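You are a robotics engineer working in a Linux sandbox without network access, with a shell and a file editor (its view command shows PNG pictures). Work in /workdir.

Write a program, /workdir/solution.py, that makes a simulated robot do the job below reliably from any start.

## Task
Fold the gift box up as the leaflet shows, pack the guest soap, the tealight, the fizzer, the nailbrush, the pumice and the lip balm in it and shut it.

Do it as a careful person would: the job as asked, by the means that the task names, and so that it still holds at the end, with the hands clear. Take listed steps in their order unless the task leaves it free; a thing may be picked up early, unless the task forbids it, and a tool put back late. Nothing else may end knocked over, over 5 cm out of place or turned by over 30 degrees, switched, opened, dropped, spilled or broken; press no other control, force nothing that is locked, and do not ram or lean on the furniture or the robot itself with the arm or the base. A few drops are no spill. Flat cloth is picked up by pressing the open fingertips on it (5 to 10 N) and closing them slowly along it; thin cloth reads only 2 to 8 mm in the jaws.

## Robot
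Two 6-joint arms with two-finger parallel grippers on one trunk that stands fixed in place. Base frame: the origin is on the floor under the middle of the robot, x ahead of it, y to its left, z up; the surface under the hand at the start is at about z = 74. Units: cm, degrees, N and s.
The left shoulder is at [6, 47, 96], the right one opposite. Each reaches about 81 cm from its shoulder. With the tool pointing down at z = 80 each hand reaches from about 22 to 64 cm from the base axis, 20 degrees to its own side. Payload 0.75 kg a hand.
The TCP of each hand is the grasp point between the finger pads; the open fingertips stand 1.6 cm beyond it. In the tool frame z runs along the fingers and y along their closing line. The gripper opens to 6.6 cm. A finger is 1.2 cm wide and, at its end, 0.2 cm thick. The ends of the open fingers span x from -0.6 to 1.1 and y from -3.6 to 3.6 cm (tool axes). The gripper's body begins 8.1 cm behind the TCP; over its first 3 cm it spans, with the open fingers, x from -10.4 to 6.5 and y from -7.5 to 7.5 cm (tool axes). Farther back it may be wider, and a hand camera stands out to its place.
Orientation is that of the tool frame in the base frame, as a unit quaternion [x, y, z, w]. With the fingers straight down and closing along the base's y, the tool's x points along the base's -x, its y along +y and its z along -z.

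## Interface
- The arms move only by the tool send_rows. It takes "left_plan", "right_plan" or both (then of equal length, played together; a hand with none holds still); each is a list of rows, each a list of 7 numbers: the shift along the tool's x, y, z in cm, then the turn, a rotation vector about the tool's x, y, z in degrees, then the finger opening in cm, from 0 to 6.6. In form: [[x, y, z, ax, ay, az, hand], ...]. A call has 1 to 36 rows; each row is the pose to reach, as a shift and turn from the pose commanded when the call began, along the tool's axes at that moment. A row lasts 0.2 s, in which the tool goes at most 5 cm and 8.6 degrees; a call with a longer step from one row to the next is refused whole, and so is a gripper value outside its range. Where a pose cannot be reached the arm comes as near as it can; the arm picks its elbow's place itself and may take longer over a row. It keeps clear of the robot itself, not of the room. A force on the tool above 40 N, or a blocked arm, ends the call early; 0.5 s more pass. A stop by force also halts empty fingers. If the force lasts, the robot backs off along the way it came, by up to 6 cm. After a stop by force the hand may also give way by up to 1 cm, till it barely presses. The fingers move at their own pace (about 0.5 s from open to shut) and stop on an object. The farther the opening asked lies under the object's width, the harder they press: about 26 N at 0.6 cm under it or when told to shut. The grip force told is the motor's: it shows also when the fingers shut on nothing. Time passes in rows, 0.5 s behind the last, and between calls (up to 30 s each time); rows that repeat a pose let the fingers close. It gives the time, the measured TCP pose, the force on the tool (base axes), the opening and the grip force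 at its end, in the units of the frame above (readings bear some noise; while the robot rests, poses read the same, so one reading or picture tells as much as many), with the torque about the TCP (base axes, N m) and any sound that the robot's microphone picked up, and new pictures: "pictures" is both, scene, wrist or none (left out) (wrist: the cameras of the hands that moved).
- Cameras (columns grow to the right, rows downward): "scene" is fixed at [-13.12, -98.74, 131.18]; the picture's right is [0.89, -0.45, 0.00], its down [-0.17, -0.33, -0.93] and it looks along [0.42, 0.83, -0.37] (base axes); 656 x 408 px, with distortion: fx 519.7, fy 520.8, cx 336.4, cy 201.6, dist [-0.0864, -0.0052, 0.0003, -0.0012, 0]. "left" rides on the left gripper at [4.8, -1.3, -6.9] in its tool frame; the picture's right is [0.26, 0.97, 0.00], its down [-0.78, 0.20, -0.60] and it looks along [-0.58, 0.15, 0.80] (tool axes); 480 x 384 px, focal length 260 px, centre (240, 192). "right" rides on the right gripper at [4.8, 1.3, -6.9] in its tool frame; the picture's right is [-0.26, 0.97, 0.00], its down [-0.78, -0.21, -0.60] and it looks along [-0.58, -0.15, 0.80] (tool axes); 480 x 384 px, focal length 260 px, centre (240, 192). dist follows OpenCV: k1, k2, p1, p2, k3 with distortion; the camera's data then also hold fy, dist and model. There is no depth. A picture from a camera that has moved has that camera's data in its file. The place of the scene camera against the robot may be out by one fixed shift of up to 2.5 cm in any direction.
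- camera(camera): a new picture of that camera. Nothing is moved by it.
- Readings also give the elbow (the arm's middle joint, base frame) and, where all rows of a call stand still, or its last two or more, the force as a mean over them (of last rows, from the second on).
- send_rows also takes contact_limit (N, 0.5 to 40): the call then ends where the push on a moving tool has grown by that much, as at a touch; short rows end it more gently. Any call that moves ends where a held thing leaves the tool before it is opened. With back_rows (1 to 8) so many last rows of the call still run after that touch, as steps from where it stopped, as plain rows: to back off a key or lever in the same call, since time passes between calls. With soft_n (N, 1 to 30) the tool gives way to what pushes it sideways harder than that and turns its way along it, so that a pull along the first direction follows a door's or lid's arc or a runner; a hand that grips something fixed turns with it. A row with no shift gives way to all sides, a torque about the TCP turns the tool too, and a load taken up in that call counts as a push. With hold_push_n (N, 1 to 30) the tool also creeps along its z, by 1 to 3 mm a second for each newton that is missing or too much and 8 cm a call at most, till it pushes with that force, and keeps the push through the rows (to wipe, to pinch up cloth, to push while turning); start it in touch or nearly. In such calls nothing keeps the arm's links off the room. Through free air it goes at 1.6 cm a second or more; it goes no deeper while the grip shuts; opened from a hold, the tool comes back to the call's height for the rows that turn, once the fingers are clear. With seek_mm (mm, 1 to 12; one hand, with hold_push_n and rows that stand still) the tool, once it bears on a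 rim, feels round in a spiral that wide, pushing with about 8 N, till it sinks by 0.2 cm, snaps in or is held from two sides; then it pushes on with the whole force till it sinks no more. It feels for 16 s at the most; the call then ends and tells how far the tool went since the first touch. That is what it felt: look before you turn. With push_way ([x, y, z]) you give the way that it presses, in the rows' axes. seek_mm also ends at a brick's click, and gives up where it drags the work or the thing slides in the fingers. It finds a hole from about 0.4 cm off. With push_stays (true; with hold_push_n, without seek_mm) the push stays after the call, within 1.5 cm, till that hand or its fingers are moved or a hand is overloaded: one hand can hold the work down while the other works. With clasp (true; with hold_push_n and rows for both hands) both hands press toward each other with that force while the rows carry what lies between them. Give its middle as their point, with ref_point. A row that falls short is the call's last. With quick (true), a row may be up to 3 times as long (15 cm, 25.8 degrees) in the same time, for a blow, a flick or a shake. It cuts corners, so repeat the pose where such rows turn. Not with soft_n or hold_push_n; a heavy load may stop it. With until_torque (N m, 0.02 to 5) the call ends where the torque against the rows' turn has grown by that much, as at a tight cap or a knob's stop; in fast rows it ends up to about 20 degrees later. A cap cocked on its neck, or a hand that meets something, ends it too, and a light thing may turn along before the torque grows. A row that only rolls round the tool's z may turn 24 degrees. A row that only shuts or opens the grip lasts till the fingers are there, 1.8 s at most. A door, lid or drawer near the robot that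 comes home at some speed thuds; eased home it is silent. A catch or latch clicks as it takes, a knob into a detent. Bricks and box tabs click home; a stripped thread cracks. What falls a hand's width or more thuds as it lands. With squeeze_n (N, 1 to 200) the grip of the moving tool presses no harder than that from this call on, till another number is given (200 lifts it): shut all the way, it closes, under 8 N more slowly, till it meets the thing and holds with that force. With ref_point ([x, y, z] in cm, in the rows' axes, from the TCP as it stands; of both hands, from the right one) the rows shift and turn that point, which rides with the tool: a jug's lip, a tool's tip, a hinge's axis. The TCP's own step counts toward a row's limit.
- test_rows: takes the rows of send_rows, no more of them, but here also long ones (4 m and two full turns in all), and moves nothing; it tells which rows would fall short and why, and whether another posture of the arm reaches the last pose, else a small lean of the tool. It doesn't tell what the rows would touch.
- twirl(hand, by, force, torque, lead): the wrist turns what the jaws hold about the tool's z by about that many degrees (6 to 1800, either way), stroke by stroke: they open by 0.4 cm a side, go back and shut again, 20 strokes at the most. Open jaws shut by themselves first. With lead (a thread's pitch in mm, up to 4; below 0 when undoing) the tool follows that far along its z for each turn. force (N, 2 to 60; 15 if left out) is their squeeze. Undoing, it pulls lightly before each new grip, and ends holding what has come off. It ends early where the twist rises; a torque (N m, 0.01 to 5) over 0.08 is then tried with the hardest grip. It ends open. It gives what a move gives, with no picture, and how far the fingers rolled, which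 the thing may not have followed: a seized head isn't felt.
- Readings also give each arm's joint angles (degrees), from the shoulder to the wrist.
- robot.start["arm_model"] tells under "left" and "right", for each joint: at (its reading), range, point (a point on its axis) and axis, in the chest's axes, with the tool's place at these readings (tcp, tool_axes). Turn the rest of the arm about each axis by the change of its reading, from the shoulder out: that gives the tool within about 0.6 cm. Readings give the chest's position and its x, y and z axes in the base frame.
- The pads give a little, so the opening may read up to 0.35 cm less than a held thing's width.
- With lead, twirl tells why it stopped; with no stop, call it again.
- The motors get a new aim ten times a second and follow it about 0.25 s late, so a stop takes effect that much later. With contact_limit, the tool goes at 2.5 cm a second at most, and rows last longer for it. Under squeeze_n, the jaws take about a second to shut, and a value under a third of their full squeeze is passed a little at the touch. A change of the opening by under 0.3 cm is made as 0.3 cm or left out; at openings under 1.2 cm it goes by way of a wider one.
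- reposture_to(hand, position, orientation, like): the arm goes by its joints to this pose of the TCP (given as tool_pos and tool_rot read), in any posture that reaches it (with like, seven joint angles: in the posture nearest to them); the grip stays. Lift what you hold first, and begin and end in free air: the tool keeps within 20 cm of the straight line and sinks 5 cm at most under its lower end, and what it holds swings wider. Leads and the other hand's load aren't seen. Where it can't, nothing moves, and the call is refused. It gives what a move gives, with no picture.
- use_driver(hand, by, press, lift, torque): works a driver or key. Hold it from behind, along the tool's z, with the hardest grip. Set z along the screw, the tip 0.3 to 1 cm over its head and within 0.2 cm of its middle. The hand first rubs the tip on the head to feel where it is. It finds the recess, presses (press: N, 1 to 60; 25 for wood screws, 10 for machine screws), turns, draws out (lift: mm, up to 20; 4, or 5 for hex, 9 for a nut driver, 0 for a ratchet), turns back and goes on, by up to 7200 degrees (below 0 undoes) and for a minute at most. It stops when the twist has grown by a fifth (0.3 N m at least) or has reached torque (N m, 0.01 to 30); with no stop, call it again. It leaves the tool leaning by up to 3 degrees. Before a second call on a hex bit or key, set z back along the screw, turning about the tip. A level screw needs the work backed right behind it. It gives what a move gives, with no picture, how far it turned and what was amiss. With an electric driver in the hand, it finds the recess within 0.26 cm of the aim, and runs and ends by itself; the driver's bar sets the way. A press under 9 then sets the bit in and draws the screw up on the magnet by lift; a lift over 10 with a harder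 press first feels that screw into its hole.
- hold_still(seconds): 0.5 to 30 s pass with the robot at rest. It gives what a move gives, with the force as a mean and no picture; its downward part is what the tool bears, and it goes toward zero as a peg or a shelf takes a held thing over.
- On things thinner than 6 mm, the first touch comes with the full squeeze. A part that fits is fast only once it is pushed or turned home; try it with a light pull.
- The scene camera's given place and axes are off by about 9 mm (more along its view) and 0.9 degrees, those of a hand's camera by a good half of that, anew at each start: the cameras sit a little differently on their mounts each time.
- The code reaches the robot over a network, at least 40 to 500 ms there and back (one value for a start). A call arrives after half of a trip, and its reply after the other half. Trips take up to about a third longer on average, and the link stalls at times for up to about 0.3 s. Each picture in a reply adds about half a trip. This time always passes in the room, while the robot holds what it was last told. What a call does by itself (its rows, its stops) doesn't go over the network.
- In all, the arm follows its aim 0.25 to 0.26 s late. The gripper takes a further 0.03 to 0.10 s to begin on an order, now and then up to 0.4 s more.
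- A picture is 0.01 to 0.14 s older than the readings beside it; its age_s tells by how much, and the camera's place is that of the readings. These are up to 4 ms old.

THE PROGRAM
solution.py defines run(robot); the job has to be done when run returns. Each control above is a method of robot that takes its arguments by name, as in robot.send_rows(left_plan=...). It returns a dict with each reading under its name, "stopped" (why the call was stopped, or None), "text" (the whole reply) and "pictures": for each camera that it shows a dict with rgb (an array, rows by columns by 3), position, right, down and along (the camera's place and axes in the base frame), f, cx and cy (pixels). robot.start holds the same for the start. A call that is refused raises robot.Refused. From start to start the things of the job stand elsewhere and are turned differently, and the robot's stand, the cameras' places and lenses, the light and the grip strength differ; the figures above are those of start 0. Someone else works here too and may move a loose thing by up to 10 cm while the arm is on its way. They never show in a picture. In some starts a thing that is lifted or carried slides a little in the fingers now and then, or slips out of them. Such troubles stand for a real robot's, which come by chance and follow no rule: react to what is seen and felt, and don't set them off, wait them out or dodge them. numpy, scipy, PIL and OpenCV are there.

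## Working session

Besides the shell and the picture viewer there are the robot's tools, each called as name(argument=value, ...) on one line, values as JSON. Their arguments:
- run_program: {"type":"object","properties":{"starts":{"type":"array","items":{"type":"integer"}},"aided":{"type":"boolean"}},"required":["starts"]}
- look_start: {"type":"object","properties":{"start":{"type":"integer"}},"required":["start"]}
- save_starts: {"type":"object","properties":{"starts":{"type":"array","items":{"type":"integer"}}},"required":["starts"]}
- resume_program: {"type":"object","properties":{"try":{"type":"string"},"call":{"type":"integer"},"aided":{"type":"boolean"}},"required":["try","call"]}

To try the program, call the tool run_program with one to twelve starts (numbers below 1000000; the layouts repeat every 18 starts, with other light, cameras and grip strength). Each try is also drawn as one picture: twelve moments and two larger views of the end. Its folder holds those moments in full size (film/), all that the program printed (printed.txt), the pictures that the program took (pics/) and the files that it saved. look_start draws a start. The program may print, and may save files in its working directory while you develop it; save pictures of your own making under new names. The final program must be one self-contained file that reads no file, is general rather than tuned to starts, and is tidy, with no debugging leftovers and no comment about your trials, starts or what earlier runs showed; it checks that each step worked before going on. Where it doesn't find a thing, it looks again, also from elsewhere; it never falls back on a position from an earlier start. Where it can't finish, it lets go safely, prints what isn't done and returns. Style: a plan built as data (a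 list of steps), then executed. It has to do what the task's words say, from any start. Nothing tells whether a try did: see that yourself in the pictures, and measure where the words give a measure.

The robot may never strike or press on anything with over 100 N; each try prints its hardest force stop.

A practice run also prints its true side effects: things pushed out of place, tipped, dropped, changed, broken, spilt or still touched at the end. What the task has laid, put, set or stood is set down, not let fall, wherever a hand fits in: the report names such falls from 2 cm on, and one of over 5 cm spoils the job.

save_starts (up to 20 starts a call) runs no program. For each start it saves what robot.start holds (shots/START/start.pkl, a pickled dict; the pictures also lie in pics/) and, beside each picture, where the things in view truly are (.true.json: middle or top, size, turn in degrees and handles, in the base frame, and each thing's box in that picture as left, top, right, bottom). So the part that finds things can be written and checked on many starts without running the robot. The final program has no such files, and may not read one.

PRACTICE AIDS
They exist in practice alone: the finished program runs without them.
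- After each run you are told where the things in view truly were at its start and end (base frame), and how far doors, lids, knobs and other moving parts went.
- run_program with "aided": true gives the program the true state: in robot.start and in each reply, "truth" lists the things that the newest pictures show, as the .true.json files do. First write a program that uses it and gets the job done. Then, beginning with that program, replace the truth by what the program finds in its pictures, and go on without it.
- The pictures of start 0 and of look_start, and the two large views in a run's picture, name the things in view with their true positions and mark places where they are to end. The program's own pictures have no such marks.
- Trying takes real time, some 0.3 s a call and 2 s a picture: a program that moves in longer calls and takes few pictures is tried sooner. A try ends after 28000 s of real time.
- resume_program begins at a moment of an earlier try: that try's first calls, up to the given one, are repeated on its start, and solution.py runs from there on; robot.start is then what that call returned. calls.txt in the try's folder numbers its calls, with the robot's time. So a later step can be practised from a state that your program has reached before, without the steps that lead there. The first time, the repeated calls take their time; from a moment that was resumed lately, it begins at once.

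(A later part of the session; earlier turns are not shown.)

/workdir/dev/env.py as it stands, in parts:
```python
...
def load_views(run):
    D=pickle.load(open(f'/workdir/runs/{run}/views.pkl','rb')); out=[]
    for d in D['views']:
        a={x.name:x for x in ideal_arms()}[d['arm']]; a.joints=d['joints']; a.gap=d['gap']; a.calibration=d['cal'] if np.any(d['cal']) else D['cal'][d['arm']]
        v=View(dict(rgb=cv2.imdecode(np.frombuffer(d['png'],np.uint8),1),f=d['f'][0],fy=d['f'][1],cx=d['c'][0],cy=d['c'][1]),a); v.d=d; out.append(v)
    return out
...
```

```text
truly, at the end (base frame, cm): gift box middle [37.1, -1.7, 74.1], turned -175.0 degrees; guest soap middle [41.8, -4.2, 75.2], turned 95.0 degrees; gift box inside top [37.1, -1.9, 74.3], turned -175.0 degrees; tealight middle [35.7, 1.0, 75.1], turned -84.0 degrees; fizzer middle [31.4, 0.5, 75.2], turned 9.0 degrees; nailbrush middle [37.1, -4.7, 75.2], turned -85.0 degrees; pumice middle [32.5, -4.9, 75.2], turned -85.0 degrees; lip balm middle [40.9, 2.3, 75.2], turned -22.0 degrees; gift box back wall middle [37.7, -9.2, 76.5], turned to 87.5 degrees (shut 90.0, open 0.0); gift box wall top middle [36.5, 5.4, 78.9], turned to 80.1 degrees (shut 90.0, open 0.0); gift box left back ear middle [44.1, -8.2, 76.4], turned to 89.5 degrees (shut 90.0, open 0.0); gift box right back ear middle [31.2, -9.3, 76.5], turned to 89.4 degrees (shut 90.0, open 0.0); gift box front wall middle [36.5, 5.7, 76.5], turned to 89.5 degrees (shut 90.0, open 0.0); gift box inner wall middle [36.5, 5.0, 76.7], turned to 98.9 degrees (shut 90.0, open 0.0); gift box lid middle [37.1, -2.4, 78.5], turned to 95.2 degrees (shut 90.0, open 0.0); gift box left lid wing middle [45.8, -1.5, 76.7], turned to 90.2 degrees (shut 90.0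, open 0.0)
truly, parts that move: gift box right back ear turns from 90 (shut) to 0 (open) degrees: 0 at the start, -78.9 to 168.5 on the way, 89.4 at the end; gift box right lid wing turns from 90 (shut) to 0 (open) degrees: 0 at the start, 0 to 172 on the way, 91.2 at the end; gift box right side turns from 90 (shut) to 0 (open) degrees: 0 at the start, 0 to 161.7 on the way, 90.1 at the end; gift box front wall turns from 90 (shut) to 0 (open) degrees: -0 at the start, -0 to 90.8 on the way, 89.5 at the end; gift box wall top turns from 90 (shut) to 0 (open) degrees: -0 at the start, -0.3 to 98.6 on the way, 80.1 at the end; gift box inner wall turns from 90 (shut) to 0 (open) degrees: 0 at the start, -0.3 to 110.1 on the way, 98.9 at the end; gift box right front ear turns from 90 (shut) to 0 (open) degrees: -0 at the start, -78.9 to 163 on the way, 89.6 at the end; gift box back wall turns from 90 (shut) to 0 (open) degrees: -0 at the start, -0.4 to 90.5 on the way, 87.5 at the end
The box is folded, packed and shut.

start 120: the program ran to its end; ended at 1087 s after 404 calls; force stops 0; side effects: none; picture: runs/077_start120/film.png
truly, at the start (base frame, cm): gift box middle [43.9, 0.7, 74.1], turned 27.0 degrees; guest soap middle [59.8, 27.6, 74.9], turned -12.0 degrees; gift box inside top [43.8, 0.9, 74.3], turned 27.0 degrees; tealight middle [47.8, 32.7, 74.8], turned -120.0 degrees; fizzer middle [40.1, 36.8, 74.9], turned 67.0 degrees; nailbrush middle [47.6, -35.4, 74.9], turned -120.0 degrees; pumice middle [34.0, -40.3, 74.9], turned 164.0 degrees; lip balm middle [36.2, -29.7, 74.9], turned 48.0 degrees; gift box left front ear middle [38.1, -13.4, 74.1], turned to -0.0 degrees (shut 90.0, open 0.0); gift box left side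 middle [33.6, -4.5, 74.1], turned to 0.0 degrees (shut 90.0, open 0.0); gift box lid middle [35.3, 17.7, 74.1], turned to 0.0 degrees (shut 90.0, open 0.0); gift box left lid wing middle [25.8, 13.2, 74.1], turned to 0.0 degrees (shut 90.0, open 0.0); gift box back wall middle [39.5, 9.4, 74.1], turned to -0.0 degrees (shut 90.0, open 0.0); gift box left back ear middle [29.3, 4.2, 74.1], turned to 0.0 degrees (shut 90.0, open 0.0); gift box front wall middle [48.3, -8.0, 74.1], turned to -0.0 degrees (shut 90.0, open 0.0); gift box wall top middle [49.5, -10.4, 74.1], turned to -0.0 degrees (shut 90.0, open 0.0)
truly, at the end (base frame, cm): gift box inside top [37.3, -7.8, 74.3], turned -3.0 degrees; gift box wall top middle [36.9, -15.1, 78.9], turned to 84.7 degrees (shut 90.0, open 0.0); gift box front wall middle [36.9, -15.4, 76.5], turned to 89.4 degrees (shut 90.0, open 0.0); gift box inner wall middle [36.9, -14.7, 76.6], turned to 94.3 degrees (shut 90.0, open 0.0); gift box lid middle [37.3, -7.3, 78.5], turned to 95.2 degrees (shut 90.0, open 0.0); gift box right side middle [46.4, -8.4, 76.5], turned to 90.5 degrees (shut 90.0, open 0.0); gift box left lid wing middle [28.6, -7.0, 76.7], turned to 89.5 degrees (shut 90.0, open 0.0); gift box left side middle [28.1, -7.5, 76.5], turned to 89.8 degrees (shut 90.0, open 0.0)
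truly, parts that move: gift box left front ear turns from 90 (shut) to 0 (open) degrees: -0 at the start, -78.9 to 165.2 on the way, 89.6 at the end; gift box left side turns from 90 (shut) to 0 (open) degrees: 0 at the start, 0 to 161.4 on the way, 89.8 at the end; gift box lid turns from 90 (shut) to 0 (open) degrees: 0 at the start, -0.4 to 95.2 on the way, 95.2 at the end; gift box left lid wing turns from 90 (shut) to 0 (open) degrees: 0 at the start, 0 to 172 on the way, 89.5 at the end; gift box back wall turns from 90 (shut) to 0 (open) degrees: -0 at the start, -0 to 90.5 on the way, 87.5 at the end; gift box left back ear turns from 90 (shut) to 0 (open) degrees: 0 at the start, -78.9 to 167.5 on the way, 89.4 at the end; gift box front wall turns from 90 (shut) to 0 (open) degrees: -0 at the start, -0 to 90.6 on the way, 89.4 at the end; gift box wall top turns from 90 (shut) to 0 (open) degrees: -0 at the start, -1.4 to 98.6 on the way, 84.7 at the end
The box is folded, packed and shut.

start 121: the program ran to its end; ended at 1023 s after 425 calls; force stops 0; side effects: none; picture: runs/077_start121/film.png
truly, at the start (base frame, cm): gift box middle [47.9, 3.4, 74.1], turned 160.0 degrees; guest soap middle [40.4, 25.6, 74.9], turned -45.0 degrees; gift box inside top [47.8, 3.2, 74.3], turned 160.0 degrees; tealight middle [42.7, 32.4, 74.8], turned 81.0 degrees; fizzer middle [59.2, 23.1, 74.9], turned 1.0 degrees; nailbrush middle [66.3, -44.6, 74.9], turned 17.0 degrees; pumice middle [68.4, -20.2, 74.9], turned 47.0 degrees; lip balm middle [66.2, -36.1, 74.9], turned 142.0 degrees; gift box right front ear middle [40.5, 16.7, 74.1], turned to -0.0 degrees (shut 90.0, open 0.0); gift box right side middle [37.1, 7.3, 74.1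], turned to 0.0 degrees (shut 90.0, open 0.0); gift box right back ear middle [33.7, -1.8, 74.1], turned to 0.0 degrees (shut 90.0, open 0.0); gift box front wall middle [51.2, 12.6, 74.1], turned to -0.0 degrees (shut 90.0, open 0.0); gift box wall top middle [52.1, 15.1, 74.1], turned to -0.0 degrees (shut 90.0, open 0.0); gift box inner wall middle [53.1, 17.6, 74.1], turned to 0.0 degrees (shut 90.0, open 0.0); gift box back wall middle [44.5, -5.8, 74.1], turned to -0.0 degrees (shut 90.0, open 0.0); gift box right lid wing middle [31.4, -11.2, 74.1], turned to 0.0 degrees (shut 90.0, open 0.0)
truly, at the end (base frame, cm): gift box middle [39.0, -4.3, 74.1], turned -175.0 degrees; guest soap middle [44.1, -7.5, 75.2], turned -86.0 degrees; gift box inside top [39.0, -4.5, 74.3], turned -175.0 degrees; tealight middle [37.6, -1.7, 75.1], turned -37.0 degrees; fizzer middle [33.4, -1.8, 75.2], turned -115.0 degrees; nailbrush middle [38.7, -6.4, 76.0], turned -85.0 degrees; pumice middle [34.4, -8.1, 75.2], turned 95.0 degrees; lip balm middle [42.9, -1.1, 75.2], turned -141.0 degrees; gift box back wall middle [39.6, -11.8, 76.5], turned to 87.5 degrees (shut 90.0, open 0.0); gift box right back ear middle [33.1, -11.9, 76.5], turned to 89.6 degrees (shut 90.0, open 0.0); gift box left back ear middle [46.0, -10.8, 76.5], turned to 89.6 degrees (shut 90.0, open 0.0); gift box lid middle [39.0, -5.0, 78.5], turned to 95.2 degrees (shut 90.0, open 0.0); gift box wall top middle [38.4, 2.8, 78.9], turned to 81.0 degrees (shut 90.0, open 0.0); gift box right lid wing middle [30.3, -5.5, 76.7], turned to 88.5 degrees (shut 90.0, open 0.0); gift box left lid wing middle [47.7, -4.1, 76.7], turned to 90.7 degrees (shut 90.0, open 0.0); gift box front wall middle [38.4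, 3.1, 76.5], turned to 89.5 degrees (shut 90.0, open 0.0)
truly, parts that move: gift box right front ear turns from 90 (shut) to 0 (open) degrees: -0 at the start, -78.9 to 171.2 on the way, 89.6 at the end; gift box right side turns from 90 (shut) to 0 (open) degrees: 0 at the start, 0 to 161.2 on the way, 89.7 at the end; gift box right back ear turns from 90 (shut) to 0 (open) degrees: 0 at the start, -78.9 to 167.4 on the way, 89.6 at the end; gift box front wall turns from 90 (shut) to 0 (open) degrees: -0 at the start, -0 to 90.7 on the way, 89.5 at the end; gift box wall top turns from 90 (shut) to 0 (open) degrees: -0 at the start, -0 to 98.7 on the way, 81 at the end; gift box inner wall turns from 90 (shut) to 0 (open) degrees: 0 at the start, -1.4 to 100.2 on the way, 98.1 at the end; gift box back wall turns from 90 (shut) to 0 (open) degrees: -0 at the start, -0 to 90.5 on the way, 87.5 at the end; gift box right lid wing turns from 90 (shut) to 0 (open) degrees: 0 at the start, 0 to 172 on the way, 88.5 at the end
The box is folded, packed and shut.
```

```bash
cd /workdir && cp solution.py final_077.py && cat dev/packed.py && python dev/packed.py 077 3
```

```text
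# packed.py run: the wrist picture after the last thing was laid, for each start
import sys,glob,cv2,numpy as np
tiles=[]
for d in sorted(glob.glob(f'/workdir/runs/{sys.argv[1]}_start*')):
    p=sorted(glob.glob(d+'/pics/*.png'))
    im=cv2.imread(p[-int(sys.argv[2]) if len(sys.argv)>2 else -4]); im=cv2.resize(im[:300,40:440],(320,240)); cv2.putText(im,d.split('start')[1],(4,20),0,0.7,(0,0,255),2); tiles.append(im)
while len(tiles)%4: tiles.append(0*tiles[0])
cv2.imwrite('/workdir/v/a.png',np.vstack([np.hstack(tiles[i:i+4]) for i in range(0,len(tiles),4)]))
```

View /workdir/v/a.png

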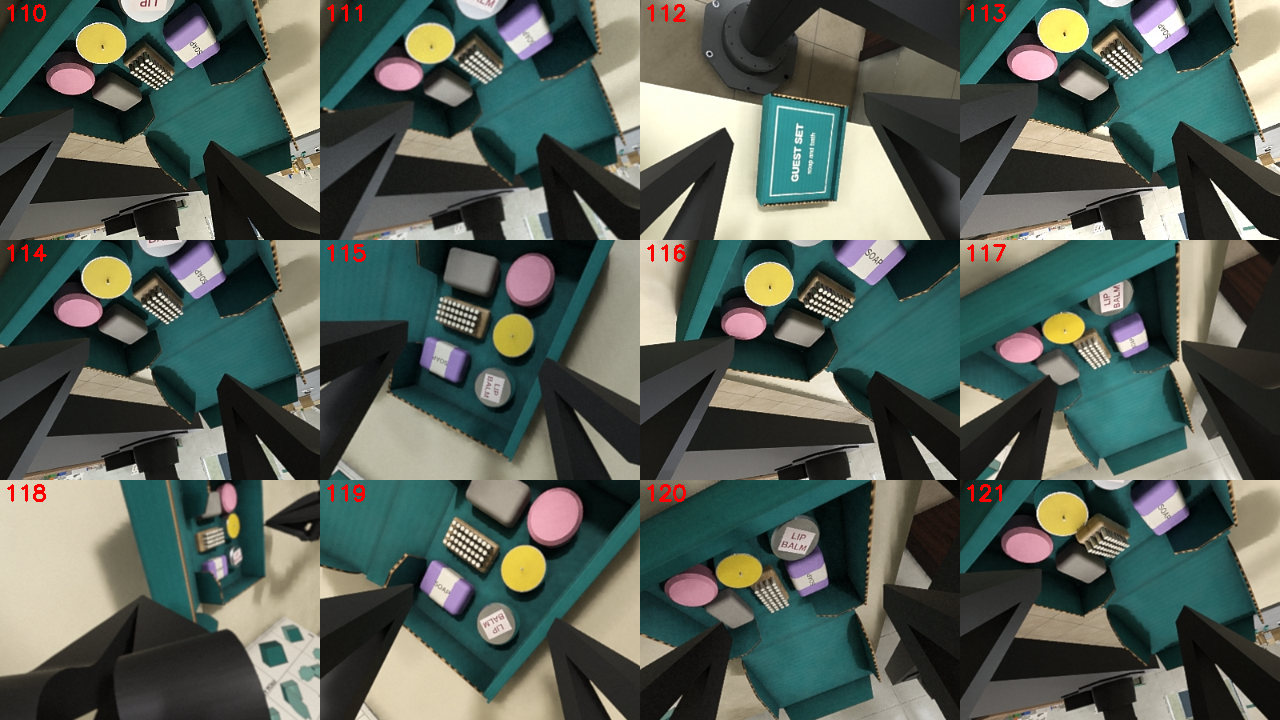

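```bash
cd /workdir && python - <<'E'
import glob,cv2,numpy as np
rows=[]
for s,ks in ((120,range(-7,-1)),(121,(-17,-16,-15,-14,-13,-3)),(112,range(-9,-3))):
    p=sorted(glob.glob(f'runs/077_start{s}/pics/*.png')); t=[]
    for k in ks:
        im=cv2.resize(cv2.imread(p[k]),(320,256)); cv2.putText(im,'%d %s'%(s,p[k].split('/')[-1]),(4,20),0,0.6,(0,0,255),2); t.append(im)
    rows.append(np.hstack(t))
cv2.imwrite('v/a.png',np.vstack(rows))
E
```

```text
(no output)
```

View /workdir/v/a.png

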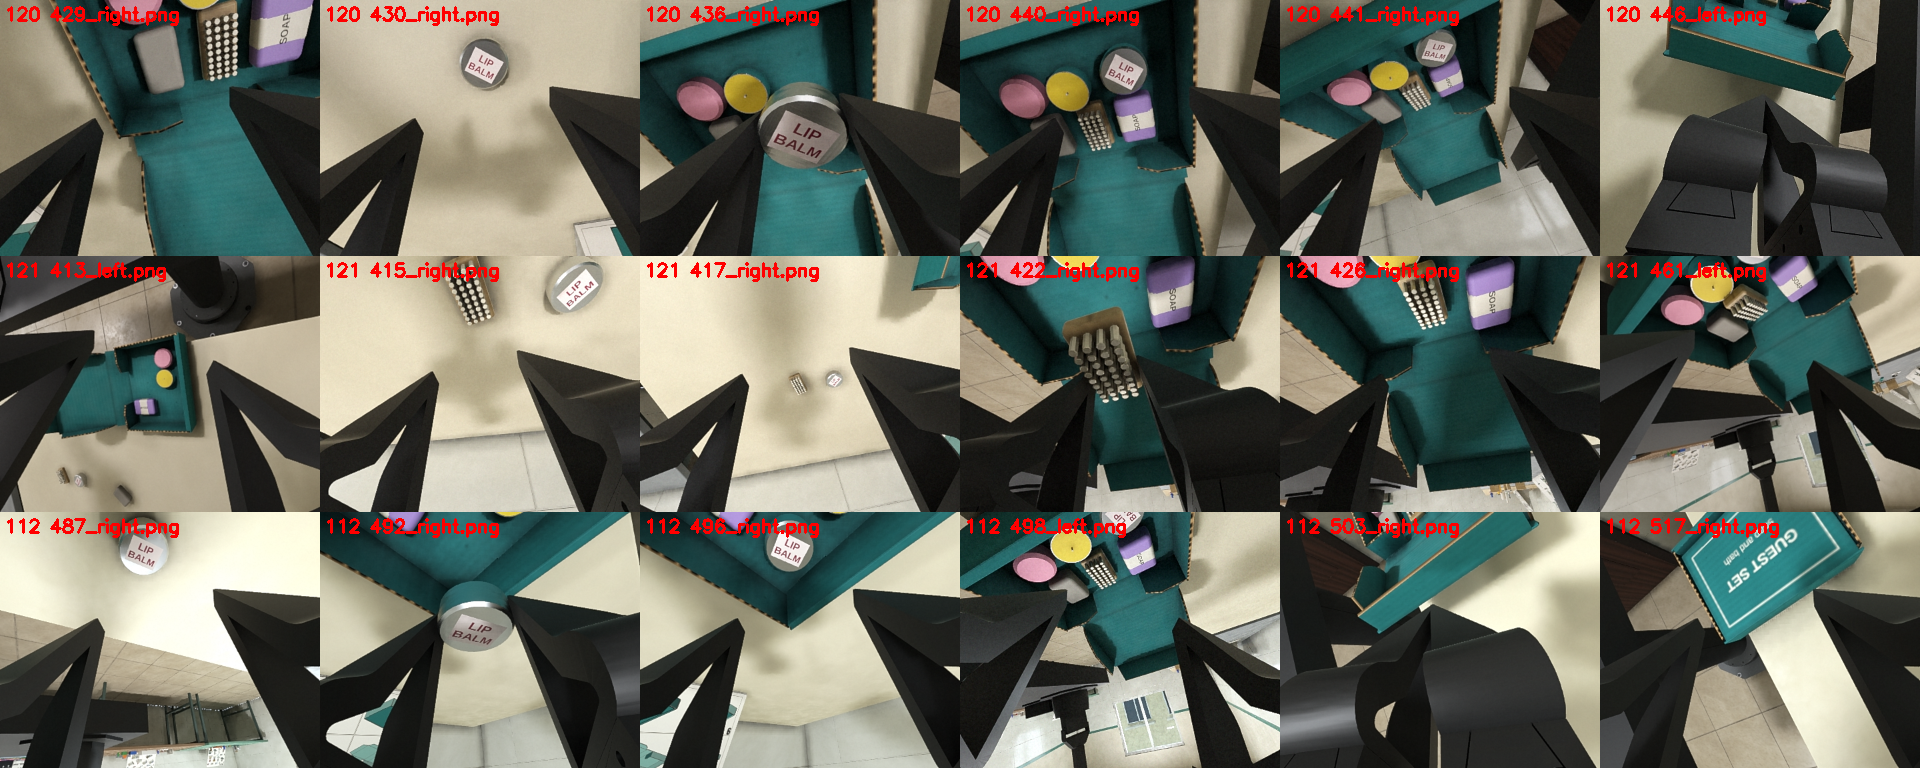

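View /workdir/runs/077_start121/film.png

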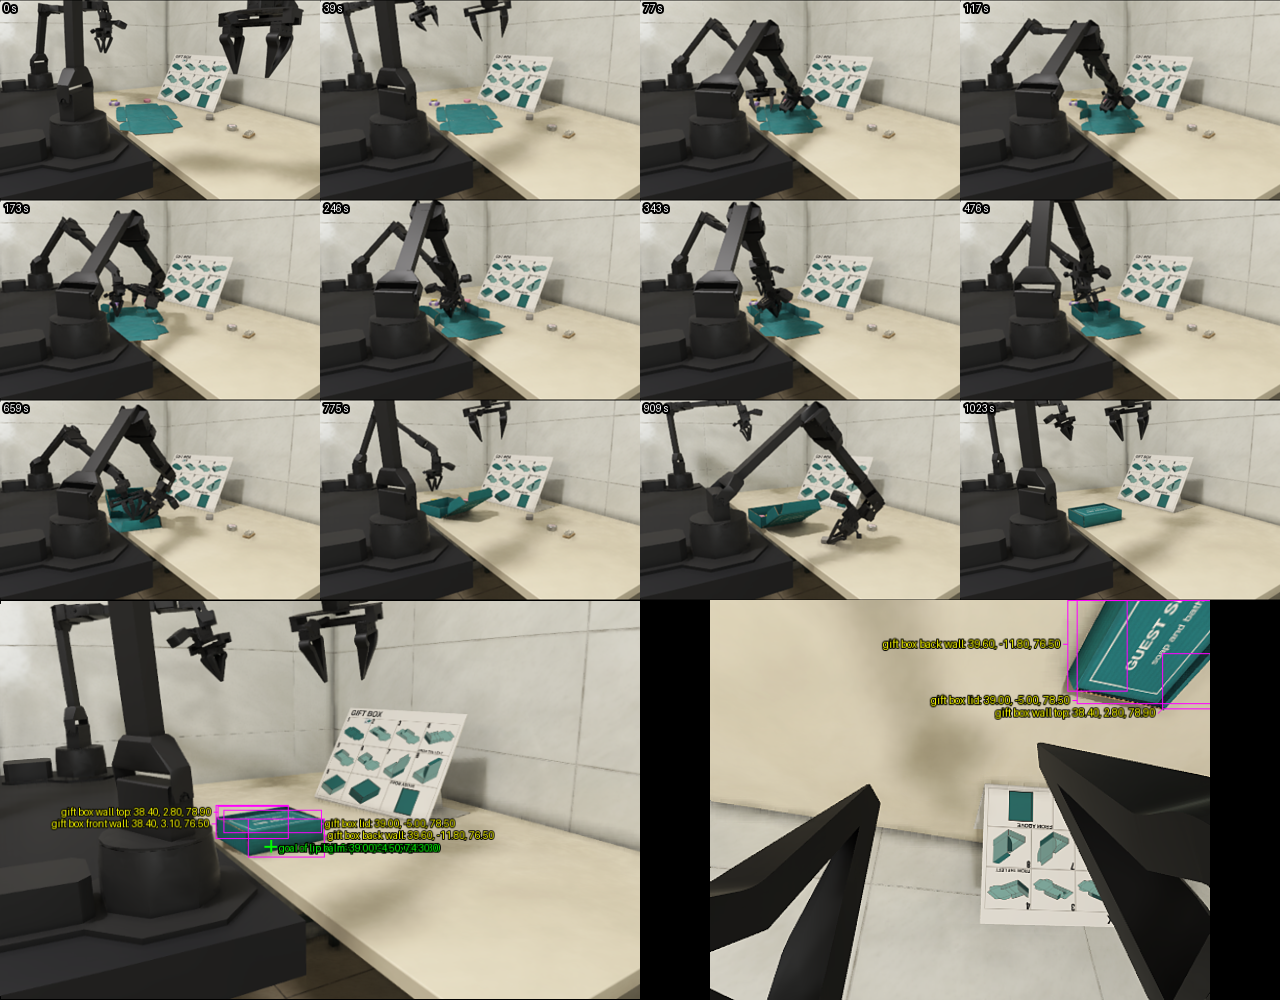

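```bash
cd /workdir && cat src/g_table.py src/e_view.py
```

```text
# ---------------------------------------------------------------- the table and the things on it

class Ware(NamedTuple):
    """A thing to pack: its size, the radius of its corners, the height of its straight sides, and how its
    middle looks against the table (redder, bluer, lighter, rougher)."""
    size: tuple
    corner: float
    sides: float
    looks: tuple

    @property
    def round(self):
        return 2 * self.corner >= self.size[0]

    def rim(self):
        """Points round it, seen from above, and the way out at each."""
        out = np.array([(cos(a), sin(a), 0) for a in np.arange(5, 360, 10.0)])
        core = vec(*self.size[:2], 0) / 2 - (self.corner, self.corner, 0)
        points = np.sign(out) * core + self.corner * out
        if self.round:
            return points, out
        flat = [(way * (core + self.corner) + t * core * (1 - np.abs(way)), way) for t in np.linspace(-0.9, 0.9, 7)
                for way in (vec(1, 0, 0), vec(-1, 0, 0), vec(0, 1, 0), vec(0, -1, 0))]
        return np.concatenate([np.array(flat).transpose(1, 0, 2), [points[4::9], out[4::9]]], 1)

    def block(self, place, floor=TABLE):
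        return vec(*place[:2], floor + self.size[2] / 2), rot_z(place[2]), vec(*self.size) / 2


WARES = {"guest soap": Ware((5.2, 3.5, 1.8), 0.6, 1.6, (0.03, 0.2, -0.03, 0.06)),
         "tealight": Ware((3.8, 3.8, 1.6), 1.9, 1.6, (0.07, -0.72, -0.01, 0.03)),
         "fizzer": Ware((4.0, 4.0, 1.8), 2.0, 1.7, (0.27, 0.21, -0.22, 0.02)),
         "nailbrush": Ware((5.4, 2.8, 1.9), 0.4, 0.8, (0.0, 0.0, -0.3, 0.13)),
         "pumice": Ware((5.0, 3.2, 1.8), 0.6, 1.6, (-0.01, 0.05, -0.28, 0.03)),
         "lip balm": Ware((4.0, 4.0, 1.8), 2.0, 1.7, (0.02, 0.1, -0.07, 0.09))}
CELL = 0.4


def traits(view):
    """How red, how blue, how light and how rough each pixel is."""
    red, green, blue = np.log(cv2.GaussianBlur(view.rgb.astype(np.float32), (0, 0), 0.7) + 6).transpose(2, 0, 1)
    rough = cv2.GaussianBlur((green - cv2.GaussianBlur(green, (0, 0), 2)) ** 2, (0, 0), 1.5)
    return red - green, blue - green, green, np.sqrt(np.maximum(rough, 0))


def disc_mean(image, known, inner, outer):
    """The mean of the known cells in a ring round each cell."""
    steps = np.arange(-12, 13) * CELL
    radius = np.hypot(*np.meshgrid(steps, steps))
    ring = ((radius >= inner) & (radius < outer)).astype(np.float32)
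    return cv2.filter2D(image * known, -1, ring) / np.maximum(cv2.filter2D(1.0 * known, -1, ring), 0.4 * ring.sum())


class Chart:
    """The table from above at some height, as views show it: each cell's traits against those of the bare table."""

    def __init__(self, views, height, edge):
        self.x, self.y = np.meshgrid(np.arange(14, 92, CELL), np.arange(-66, 66, CELL), indexing="ij")
        points = np.dstack([self.x, self.y, np.full(self.x.shape, TABLE + height)])
        total, weights = np.zeros((5, *self.x.shape)), np.zeros(self.x.shape)
        for view in views:
            pixels = view.project(points)
            steep = (view.camera[0][2] - TABLE) / np.linalg.norm(points - view.camera[0], axis=-1)
            shown = (view.lookup(view.hidden, pixels, 1.0) < 0.1) & (steep > 0.55)
            values = np.array([view.lookup(image, pixels) for image in (*traits(view), view.card)])
            bare = shown & (values[4] < 0.1) & (self.x > edge + 1) & (self.x < edge + 34)
            if bare.sum() > 200:
                total += (values - np.median(values[:, bare], 1)[:, None, None]) * shown * steep ** 3
                weights += shown * steep ** 3
        self.traits, self.known = total[:4] / np.maximum(weights, 1e-6), weights > 0
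        self.card = total[4] > 0.15 * weights

    def at(self, image, points):
        cells = (points[..., :2] - (self.x[0, 0], self.y[0, 0])) / CELL
        return map_coordinates(image, np.moveaxis(cells, -1, 0), order=1)

    def near_edge(self):
        """The x at which the table begins: the last line across that parts unlike looks all along."""
        free = self.known & ~self.card & (np.abs(self.y) < 45)
        steps = np.minimum(np.abs(self.traits[:3, 3:73] - self.traits[:3, :70]).T @ (15, 10, 3), 1).T
        lines = np.array([np.median(step[cells]) if cells.sum() > 40 else 0
                          for step, cells in zip(steps, free[3:] & free[:-3])])
        return self.x[np.flatnonzero(lines >= 0.7 * lines.max())[-1], 0] + CELL / 2

    def leaflet(self, edge):
        """The leaflet as a block that leans back: the best straight foot line with white paper behind it."""
        paper = np.clip(self.traits[1] / 0.08, 0, 1)
        along = np.linspace(-20, 20, 21)
        x, y = (part.ravel() for part in np.meshgrid(np.arange(edge + 25, 90, CELL), np.arange(-35, 36, 1.0)))
        best = -np.inf, None
        for angle in range(-24, 25, 2):
            def mean(behind, offsets):
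                ways = np.array([(behind, offset, 0) for offset in offsets]) @ rot_z(angle).T
                return self.at(paper, np.column_stack([x, y])[:, None] + ways[:, :2]).mean(1)

            score = mean(1, along) + mean(2.5, along) - mean(-0.7, along) - mean(-2, along) - 0.2 * mean(1, (-23, 23))
            best = max(best, (score.max(), (x[score.argmax()], y[score.argmax()], angle)), key=lambda option: option[0])
        x, y, angle = best[1]
        axes = rot_z(angle) @ rot_y(30)
        return vec(x, y, TABLE) + axes @ (9, 0, 16), axes, vec(9.3, 21.6, 17)

    def spots(self, edge, blocks):
        """The cells in the middle of small things on the table, clear of some blocks, how well each stands out,
        and how it looks."""
        points = np.dstack([self.x, self.y, np.full(self.x.shape, TABLE + 0.2)])
        free = self.known & ~self.card & (self.x > edge + 0.5) & (distance(points, blocks) > 0.5)
        own = np.array([image - cv2.resize(median_filter((image * free)[1::3, 1::3], 9), image.shape[::-1])
                        for image in self.traits])
        odd = np.minimum(np.linalg.norm(own.T / (0.06, 0.07, 0.3, 0.08), axis=-1), 1).T
        clear = disc_mean(odd, free, 0, 1.9) - disc_mean(odd, free, 3.2, 4.4)
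        chosen = (clear > 0.25) & (disc_mean(1.0 * free, free | True, 0, 1.5) > 0.7) & (np.abs(self.y) < 59) & (self.x < 82)
        return points[chosen], clear[chosen], np.array([disc_mean(image, free, 0, 1.5)[chosen] for image in own]).T


def find_wares(views, names, edge, blocks, trust=1.0):
    """The places of those of some things that views show on the table, clear of some blocks.
    With less trust in their looks, they are known more by their shape."""
    points, clear, looks = Chart(views, 1.6, edge).spots(edge, blocks)
    options = []
    for name in names:
        own = np.array(WARES[name].looks)
        scatter = vec(0.02, 0.02, 0.1, 0.025) + vec(0.2, 0.2, 0, 0.3) * np.abs(own)
        costs = trust * np.linalg.norm((looks - own) / scatter, axis=1) + 4 * (0.8 - clear)
        for _ in range(3):
            if costs.min(initial=np.inf) > 4.5:
                break
            point = points[costs.argmin()]
            view = max(views, key=lambda v: v.fitness(point))
            place, share = fit_ware(view, WARES[name], point, 1.4)
            options.append((costs.min() + 10 * (0.9 - share), name, place))
            costs[np.linalg.norm(points - point, axis=1) < 3] = np.inf
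    found = {}
    for cost, name, place in sorted(options, key=lambda option: option[0]):
        if cost < 4.5 and name not in found and all(np.hypot(*(place - p)[:2]) > 2.5 for p in found.values()):
            found[name] = place
    return found


def covered(view, points):
    """How surely a view shows something else than card round each point, from -1 to 1."""
    disc = np.array([(r * cos(a), r * sin(a), 0) for r in (0.6, 1.2) for a in range(0, 360, 45)])
    return -view.lookup(view.evidence, view.project(points[..., None, :] + disc)).mean(-1)


def find_inside(view, name, box, blocks):
    """The place of a thing that a view shows on the floor of the box, clear of some blocks."""
    cells = np.array([box.point(x, y, CARD + 1.6) for x in np.arange(-7.5, 7.6, 0.5) for y in np.arange(-5, 6.1, 0.5)])
    cells = cells[(distance(cells, blocks) > 1.2) & (covered(view, cells) > 0.85)]
    return {name: fit_ware(view, WARES[name], np.median(cells, 0), 1.4, TABLE + CARD)[0]} if len(cells) else {}


def fit_ware(view, ware, near, reach, floor=TABLE):
    """The place of a thing, within reach of a guess, at which its edges show best, and the share of them that do."""
    slopes = np.array([np.gradient(image * weight) for image, weight in zip(traits(view), (3, 3, 1))])
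    tensor = [cv2.GaussianBlur(np.sum(slopes[:, i] * slopes[:, k], 0), (0, 0), 0.8) for i, k in ((1, 1), (0, 1), (0, 0))]
    rim, out = ware.rim()

    def shown(centres, angle):
        points, ways = rim @ rot_z(angle).T + (*centres.mean(0), floor), out @ rot_z(angle).T
        front = np.sum(ways * (view.camera[0] - points), 1) > 0.15 * (view.camera[0][2] - floor)
        points = np.concatenate([points + ware.sides * UP, points[front] + 0.15 * UP])
        ways = np.concatenate([ways, ways[front]])
        u, v = view.across(points, ways, np.cross(UP, ways))[1].T
        pixels = view.project(points + np.pad(centres - centres.mean(0), ((0, 0), (0, 1)))[:, None])
        xx, xy, yy = (view.lookup(part, pixels) for part in tensor)
        square = np.sqrt(np.maximum((xx - yy) * (u * u - v * v) + 4 * xy * u * v, 0))
        free = view.lookup(view.hidden, pixels, 1.0) < 0.1
        return np.sum(np.tanh(square / 0.06) * free, 1) / np.maximum(free.sum(1), 0.6 * len(points))

    place, share = vec(*near[:2], 0), 0.0
    for span, step, spin in ((reach, 0.2, np.arange(0, 180, 10)), (0.21, 0.07, np.arange(-7.5, 8, 2.5))):
        centres = place[:2] + np.array(list(product(np.arange(-span, span + 0.01, step), repeat=2)))
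        angles = [0.0] if ware.round else place[2] + spin
        shares = np.array([shown(centres, angle) for angle in angles])
        i, k = np.unravel_index(shares.argmax(), shares.shape)
        place, share = vec(*centres[k], angles[i]), shares[i, k]
    return place, share


# ---------------------------------------------------------------- pictures

GRID_CORNER = vec(-10, -75)
GRID_SIZE = 130, 150


class View:
    """A picture with its camera, and which of its pixels are card and which are robot."""

    def __init__(self, picture, arm=None):
        self.arm = arm
        self.rgb = np.asarray(picture["rgb"])
        self.focal = vec(picture["f"], picture.get("fy", picture["f"]))
        self.centre = vec(picture["cx"], picture["cy"])
        self.dist = picture.get("dist")
        colour = self.rgb.astype(np.float32)
        self.chroma = (colour[..., 1] + colour[..., 2]) / 2 - colour[..., 0]
        self.value = colour.max(2)
        self.teal = np.clip(2 * self.chroma / (self.value + 8), 0, 1)
        self.card = self.teal > 0.5
        dark = cv2.morphologyEx(((self.value < 78) & ~self.card).astype(np.uint8), cv2.MORPH_OPEN, np.ones((7, 7)))
        if arm is None:
            self.camera = (np.array(picture["position"], float),
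                           np.column_stack([picture[k] for k in ("right", "down", "along")]))
        else:
            self.joints = arm.joints.copy()
            self.camera = arm.camera(self.joints)
            parts = np.split(finger_points(arm.gap)[:, :3], 2)
            for side, finger in zip((1, -1), parts):
                finger[:, 1] -= 0.11 * side * finger[:, 2]
            if arm.gap > arm.opening + 2:
                parts.append(vec(*product((-3, 3), (-arm.gap / 2, arm.gap / 2), (-2, 1))))
            for part in parts:
                hull = cv2.convexHull(np.clip(self.project(part, arm.mount()), -9999, 9999).astype(np.int32))
                cv2.fillConvexPoly(dark, hull, 1)
        self.hidden = (cv2.dilate(dark, np.ones((7, 7))) > 0).astype(np.float32)
        self.evidence = np.where(self.card, np.float32(1), self.hidden - 1)

    @cached_property
    def cuts(self):
        """How much each pixel speaks for a cut edge of card, which shows as a thin brown line with dark flutes."""
        red, _, blue = np.log(cv2.GaussianBlur(self.rgb.astype(np.float32), (0, 0), 0.6) + 10).transpose(2, 0, 1)
        brown = cv2.morphologyEx(red - blue, cv2.MORPH_TOPHAT, np.ones((7, 7))) / 0.3 - 0.3
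        fluted = cv2.morphologyEx(red, cv2.MORPH_BLACKHAT, np.ones((7, 7))) / 0.5 - 0.3
        line = np.clip(np.maximum(brown, 0) + np.maximum(fluted, 0), 0, 1) * (red - blue > 0.05)
        return (5 * cv2.GaussianBlur(line, (0, 0), 1) - 0.5 - self.teal) * (1 - self.hidden)

    def project(self, points, camera=None):
        place, axes = camera or self.camera
        local = (points - place) @ axes
        flat = local[..., :2] / np.maximum(local[..., 2:], 1e-2)
        if self.dist is not None:
            r2 = np.minimum(np.sum(flat ** 2, -1, keepdims=True), 1.5)
            flat = flat * (1 + self.dist[0] * r2 + self.dist[1] * r2 ** 2)
        return self.centre + self.focal * flat

    def rays(self, pixels, camera=None):
        flat = (pixels - self.centre) / self.focal
        return np.concatenate([flat, np.ones(flat.shape[:-1] + (1,))], -1) @ (camera or self.camera)[1].T

    def lookup(self, image, pixels, outside=0.0):
        return map_coordinates(np.asarray(image, np.float32), [pixels[..., 1] - 0.5, pixels[..., 0] - 0.5],
                               order=1, cval=outside)

    def fitness(self, point):
        """How well the picture shows what lies round a point: in full, from near and from above."""
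        pixels = self.project(point + vec(*product((-2.5, 0, 2.5), (-2.5, 0, 2.5), (1,))))
        way = self.camera[0] - point
        return np.mean(self.lookup(self.hidden, pixels, 1.0) < 0.1) ** 3 * way[2] ** 2 / np.linalg.norm(way) ** 3

    def across(self, points, outward, along, camera=None):
        """The pixels of edge points and the picture's directions square to the edge and out of it."""
        pixels = self.project(points, camera)
        tangent = self.project(points + 0.02 * along, camera) - pixels
        normal = np.column_stack([tangent[:, 1], -tangent[:, 0]])
        normal /= np.linalg.norm(normal, axis=1, keepdims=True) + 1e-9
        side = np.sum(normal * (self.project(points + 0.02 * outward, camera) - pixels), 1)
        return pixels, normal * np.where(side < 0, -1, 1)[:, None]

    def card_edges(self, pixels, normals, window):
        """Where the card ends along each normal, nearest to the pixel: which were found, and their offsets."""
        steps = np.arange(-window - 3, window + 3.01, 0.5)
        ray = pixels[:, None] + normals[:, None] * steps[None, :, None]
        card = self.lookup(self.card, ray) >= 0.5
        free = self.lookup(self.hidden, ray, 1.0) < 0.1
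        edge = card[:, 6:-7] & ~card[:, 7:-6] & card[:, :-13] & ~card[:, 12:-1] & free[:, 12:-1] & free[:, 7:-6]
        nearest = np.where(edge, np.abs(steps[6:-7]), 1e3).argmin(1)
        profile = np.take_along_axis(self.lookup(self.chroma, ray), nearest[:, None] + np.arange(13), 1)
        share = np.clip(profile / np.maximum(profile[:, :2].mean(1, keepdims=True), 1), 0, 1)
        return edge.any(1), steps[nearest] - 0.25 + 0.5 * share.sum(1)

    def card_map(self):
        """The table from above, a cell a centimetre: 1 where the view shows card, -1 where it shows none."""
        x, y = np.meshgrid(*(np.arange(n) for n in GRID_SIZE), indexing="ij")
        pixels = self.project(np.dstack([x + GRID_CORNER[0], y + GRID_CORNER[1], np.full(x.shape, TABLE)]))
        return self.lookup(self.evidence, pixels)


def match_box(evidence, box, eye, shift, spin):
    """The place, within a shift and a spin of its own, where the box as seen from an eye best covers a card map."""
    best = -np.inf, None
    for angle in box.place[2] + np.arange(-spin, spin + 0.1, 3):
        mask = np.zeros((65, 65), np.uint8)
        turned = box.at((*box.place[:2], angle))
        for name in PANELS:
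            sight = turned.corners(name) - eye
            shadow = eye + sight * (TABLE - eye[2]) / np.minimum(sight[:, 2:], -1)
            cells = (shadow[:, :2] - box.place[:2] + 32)[:, ::-1]
            cv2.fillConvexPoly(mask, np.round(cells * 16).astype(np.int32), 255, cv2.LINE_AA, 4)
        score = cv2.matchTemplate(evidence, cv2.erode(mask, np.ones((2, 2))) / np.float32(255), cv2.TM_CCORR)
        x, y = np.meshgrid(*(np.arange(n) + 31.5 + c for n, c in zip(score.shape, GRID_CORNER)), indexing="ij")
        away = np.hypot(x - box.place[0], y - box.place[1]) / shift
        score = np.where(away > 1, -np.inf, score - 4 * away ** 2 - 4 * ((angle - box.place[2]) / spin) ** 2)
        k = np.unravel_index(score.argmax(), score.shape)
        if score[k] > best[0]:
            best = score[k], vec(x[k], y[k], wrap(angle))
    return best[1]


LOOKS = np.array([leaning(azimuth, lean, roll) for lean in (8, 22, 36, 50) for azimuth in range(0, 360, 30)
                  for roll in range(-180, 180, 20)])


def in_sight(places, axes, targets):
    """Which targets a hand's camera at each of some poses sees past its open fingers."""
    local = (targets - places[:, None]) @ axes
    u, v = np.moveaxis(local[..., :2] / np.maximum(local[..., 2:], 1e-2), -1, 0)
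    return (np.abs(u) < 0.85) & (v > -0.68) & (v < np.where(np.abs(u) < 0.25, 0.6, -0.28))


def vantages(arm, other, targets, blocks, ranges):
    """Free postures from which an arm's camera looks down at some targets, its places, and the targets it sees."""
    place, axes = arm.mount()
    sight = np.concatenate([LOOKS @ axes @ unit((0, v, 1)) for v in (-0.45, 0.0)])
    steep = sight[:, 2] < -0.8
    rots = np.concatenate([np.concatenate([LOOKS, LOOKS])[steep]] * len(ranges))
    eyes = np.concatenate([targets.mean(0) - sight[steep] * reach for reach in ranges])
    tips = eyes - rots @ place
    q, margin = arm.reach(tips, rots)
    fit = np.flatnonzero((margin > 8) & (np.abs(q[:, 3]) < 80))
    if len(fit):
        fit = fit[np.min([*room(tips[fit], rots[fit], WIDE_OPEN, blocks),
                          apart(tips[fit], rots[fit], WIDE_OPEN, other) - 1], 0) > 3]
    seen = in_sight(eyes[fit], rots[fit] @ axes, targets)
    ways = targets - eyes[fit, None]
    for *middle, radius in arm_balls(other):
        offset = (middle - eyes[fit])[:, None]
        share = np.clip(np.sum(offset * ways, -1) / np.sum(ways ** 2, -1), 0, 1)
        seen &= np.linalg.norm(offset - share[..., None] * ways, axis=-1) > radius + 0.5
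    return q[fit], eyes[fit], seen
```

```bash
cd /workdir && cat dev/ov.py; cat dev/env.py; ls runs/*/views.pkl | tr '\n' ' ' | sed 's#/views.pkl##g; s#runs/##g' | cut -c1-2500; echo; cat dev/build.py; ls dev
```

```text
exec(open('/workdir/dev/env.py').read())
def tname(p): return 'gift box '*0+p.replace(' wing',' lid wing').replace('flap','lid flap')
def truth_box(v):
    T=v.d['truth']; g=T['gift box']
    return Box(vec(*g['centre'][:2],g['yaw'])+v.d['off'],{p:T[tname(p)]['now'] for p in PANELS if 'now' in T.get(tname(p),{})})
def draw(v,box,col=(255,0,0),im=None,s=1):
    im=cv2.resize(v.rgb,None,fx=s,fy=s,interpolation=cv2.INTER_CUBIC) if im is None else im
    if box is not None:
        _,px,_=outline(v,box,np.arange(len(EDGE_POINTS)),v.camera)
        for p in px: cv2.circle(im,tuple(np.round(p*s-0.5).astype(int)),1,col,-1)
    return im
if __name__=='__main__':
    ims=[]
    cachev={}
    for a in sys.argv[1:]:
        run,ks=a.split(':')
        V=cachev.setdefault(run,None) or load_views(run); cachev[run]=V
        for k in ks.split(','):
            v=V[int(k)]; im=draw(v,None)
            cv2.putText(im,run[-7:]+' #'+k,(5,14),0,0.5,(255,255,0),1); ims.append(im)
    grid_png(ims,3)
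import sys,glob,pickle
exec(''.join(open(f).read() for f in sorted(glob.glob('/workdir/src/*.py'))))
np.set_printoptions(suppress=True, linewidth=200, precision=2)
def ideal_arms():
    r={n+k:v for n in('left','right') for k,v in (('_joint angles',[30,10,0,80,0,80,0]),('_opening',6.6),('_wrist_force',[0,0,0]))}
    return Arm('left',r),Arm('right',r)
def load_views(run):
    D=pickle.load(open(f'/workdir/runs/{run}/views.pkl','rb')); out=[]
    for d in D['views']:
        a={x.name:x for x in ideal_arms()}[d['arm']]; a.joints=d['joints']; a.gap=d['gap']; a.calibration=d['cal'] if np.any(d['cal']) else D['cal'][d['arm']]
        v=View(dict(rgb=cv2.imdecode(np.frombuffer(d['png'],np.uint8),1),f=d['f'][0],fy=d['f'][1],cx=d['c'][0],cy=d['c'][1]),a); v.d=d; out.append(v)
    return out
def grid_png(ims,cols,path='/workdir/v/a.png',scale=1):
    from PIL import Image
    ims=list(ims)+[0*ims[0]]*(-len(ims)%cols)
    im=Image.fromarray(np.vstack([np.hstack(ims[r:r+cols]) for r in range(0,len(ims),cols)]).astype(np.uint8))
    im.resize((int(im.width*scale),int(im.height*scale)),Image.LANCZOS).save(path)
054_start1 054_start10 054_start13 054_start4 055_start1 055_start11 055_start2 055_start4 056_start18 056_start20 056_start21 056_start23 056_start24 056_start25 056_start26 056_start27 056_start28 056_start30 056_start31 056_start32 057_start21 058_start18 059_start18 060_start18 061_start33 061_start34 061_start35 061_start37 061_start39 061_start40 061_start42 061_start43 061_start44 061_start45 061_start47 061_start48 062_start33 062_start35 062_start36 062_start37 062_start38 062_start41 062_start44 062_start46 062_start48 062_start49 062_start50 062_start51 063_start33 063_start35 063_start37 063_start41 063_start44 063_start46 063_start48 063_start50 063_start52 063_start57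 063_start58 063_start61 065_start74 065_start75 065_start77 065_start78 065_start80 065_start81 065_start82 065_start83 065_start84 066_start77 067_start86 067_start87 067_start88 067_start89 067_start90 067_start91 067_start92 067_start93 067_start94 067_start95 067_start96 067_start97 071_start92 072_start92 073_start92 074_start92 075_start92 076_start92 

# usage: build.py "python settings or file" [run:checkpoint ...]
import sys,glob,base64,zlib,pickle,os
src=''.join(open(f).read() for f in sorted(glob.glob('/workdir/src/*.py')))
state=[]
for a in sys.argv[2:]:
    run,ck=a.split(':'); raw=open(f'/workdir/runs/{run}/ck_{ck}.pkl','rb').read(); state.append(base64.b64encode(zlib.compress(raw)).decode())
    print(run,'resume call',pickle.loads(raw)['n'])
extra=open(sys.argv[1]).read() if os.path.exists(sys.argv[1]) else sys.argv[1]
out=src+'\nSTATE=%r\n'%state+open('/workdir/dev/harness.py').read()+'\n'+extra+'\n'
compile(out,'solution.py','exec'); open('/workdir/solution.py','w').write(out)
aa.py
bd.py
bot1.py
build.py
calls.py
cam.py
cb.py
ck.py
crop.py
dry.py
ed.py
env.py
feas.pkl
flatfit.py
fr.py
fr2.py
fw.py
harness.py
harness_old.py
hf.py
inb.py
kin.py
layouts.pkl
layouts.py
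lg.py
lg.sh
lib0.py
lq.sh
moment.py
mont.py
ov.py
packed.py
pat.py
pp.py
pr.py
rect.py
sd.py
slot.py
sp.sh
t1.py
t10.py
t11.py
t12.py
t13.py
t14.py
t2.py
t20.py
t21.py
t22.py
t3.py
t30.py
t31.py
t32.py
t33.py
t34.py
t4.py
t5.py
t6.py
t7.py
t8.py
t9.py
tables.pkl
tables.py
trk.py
```

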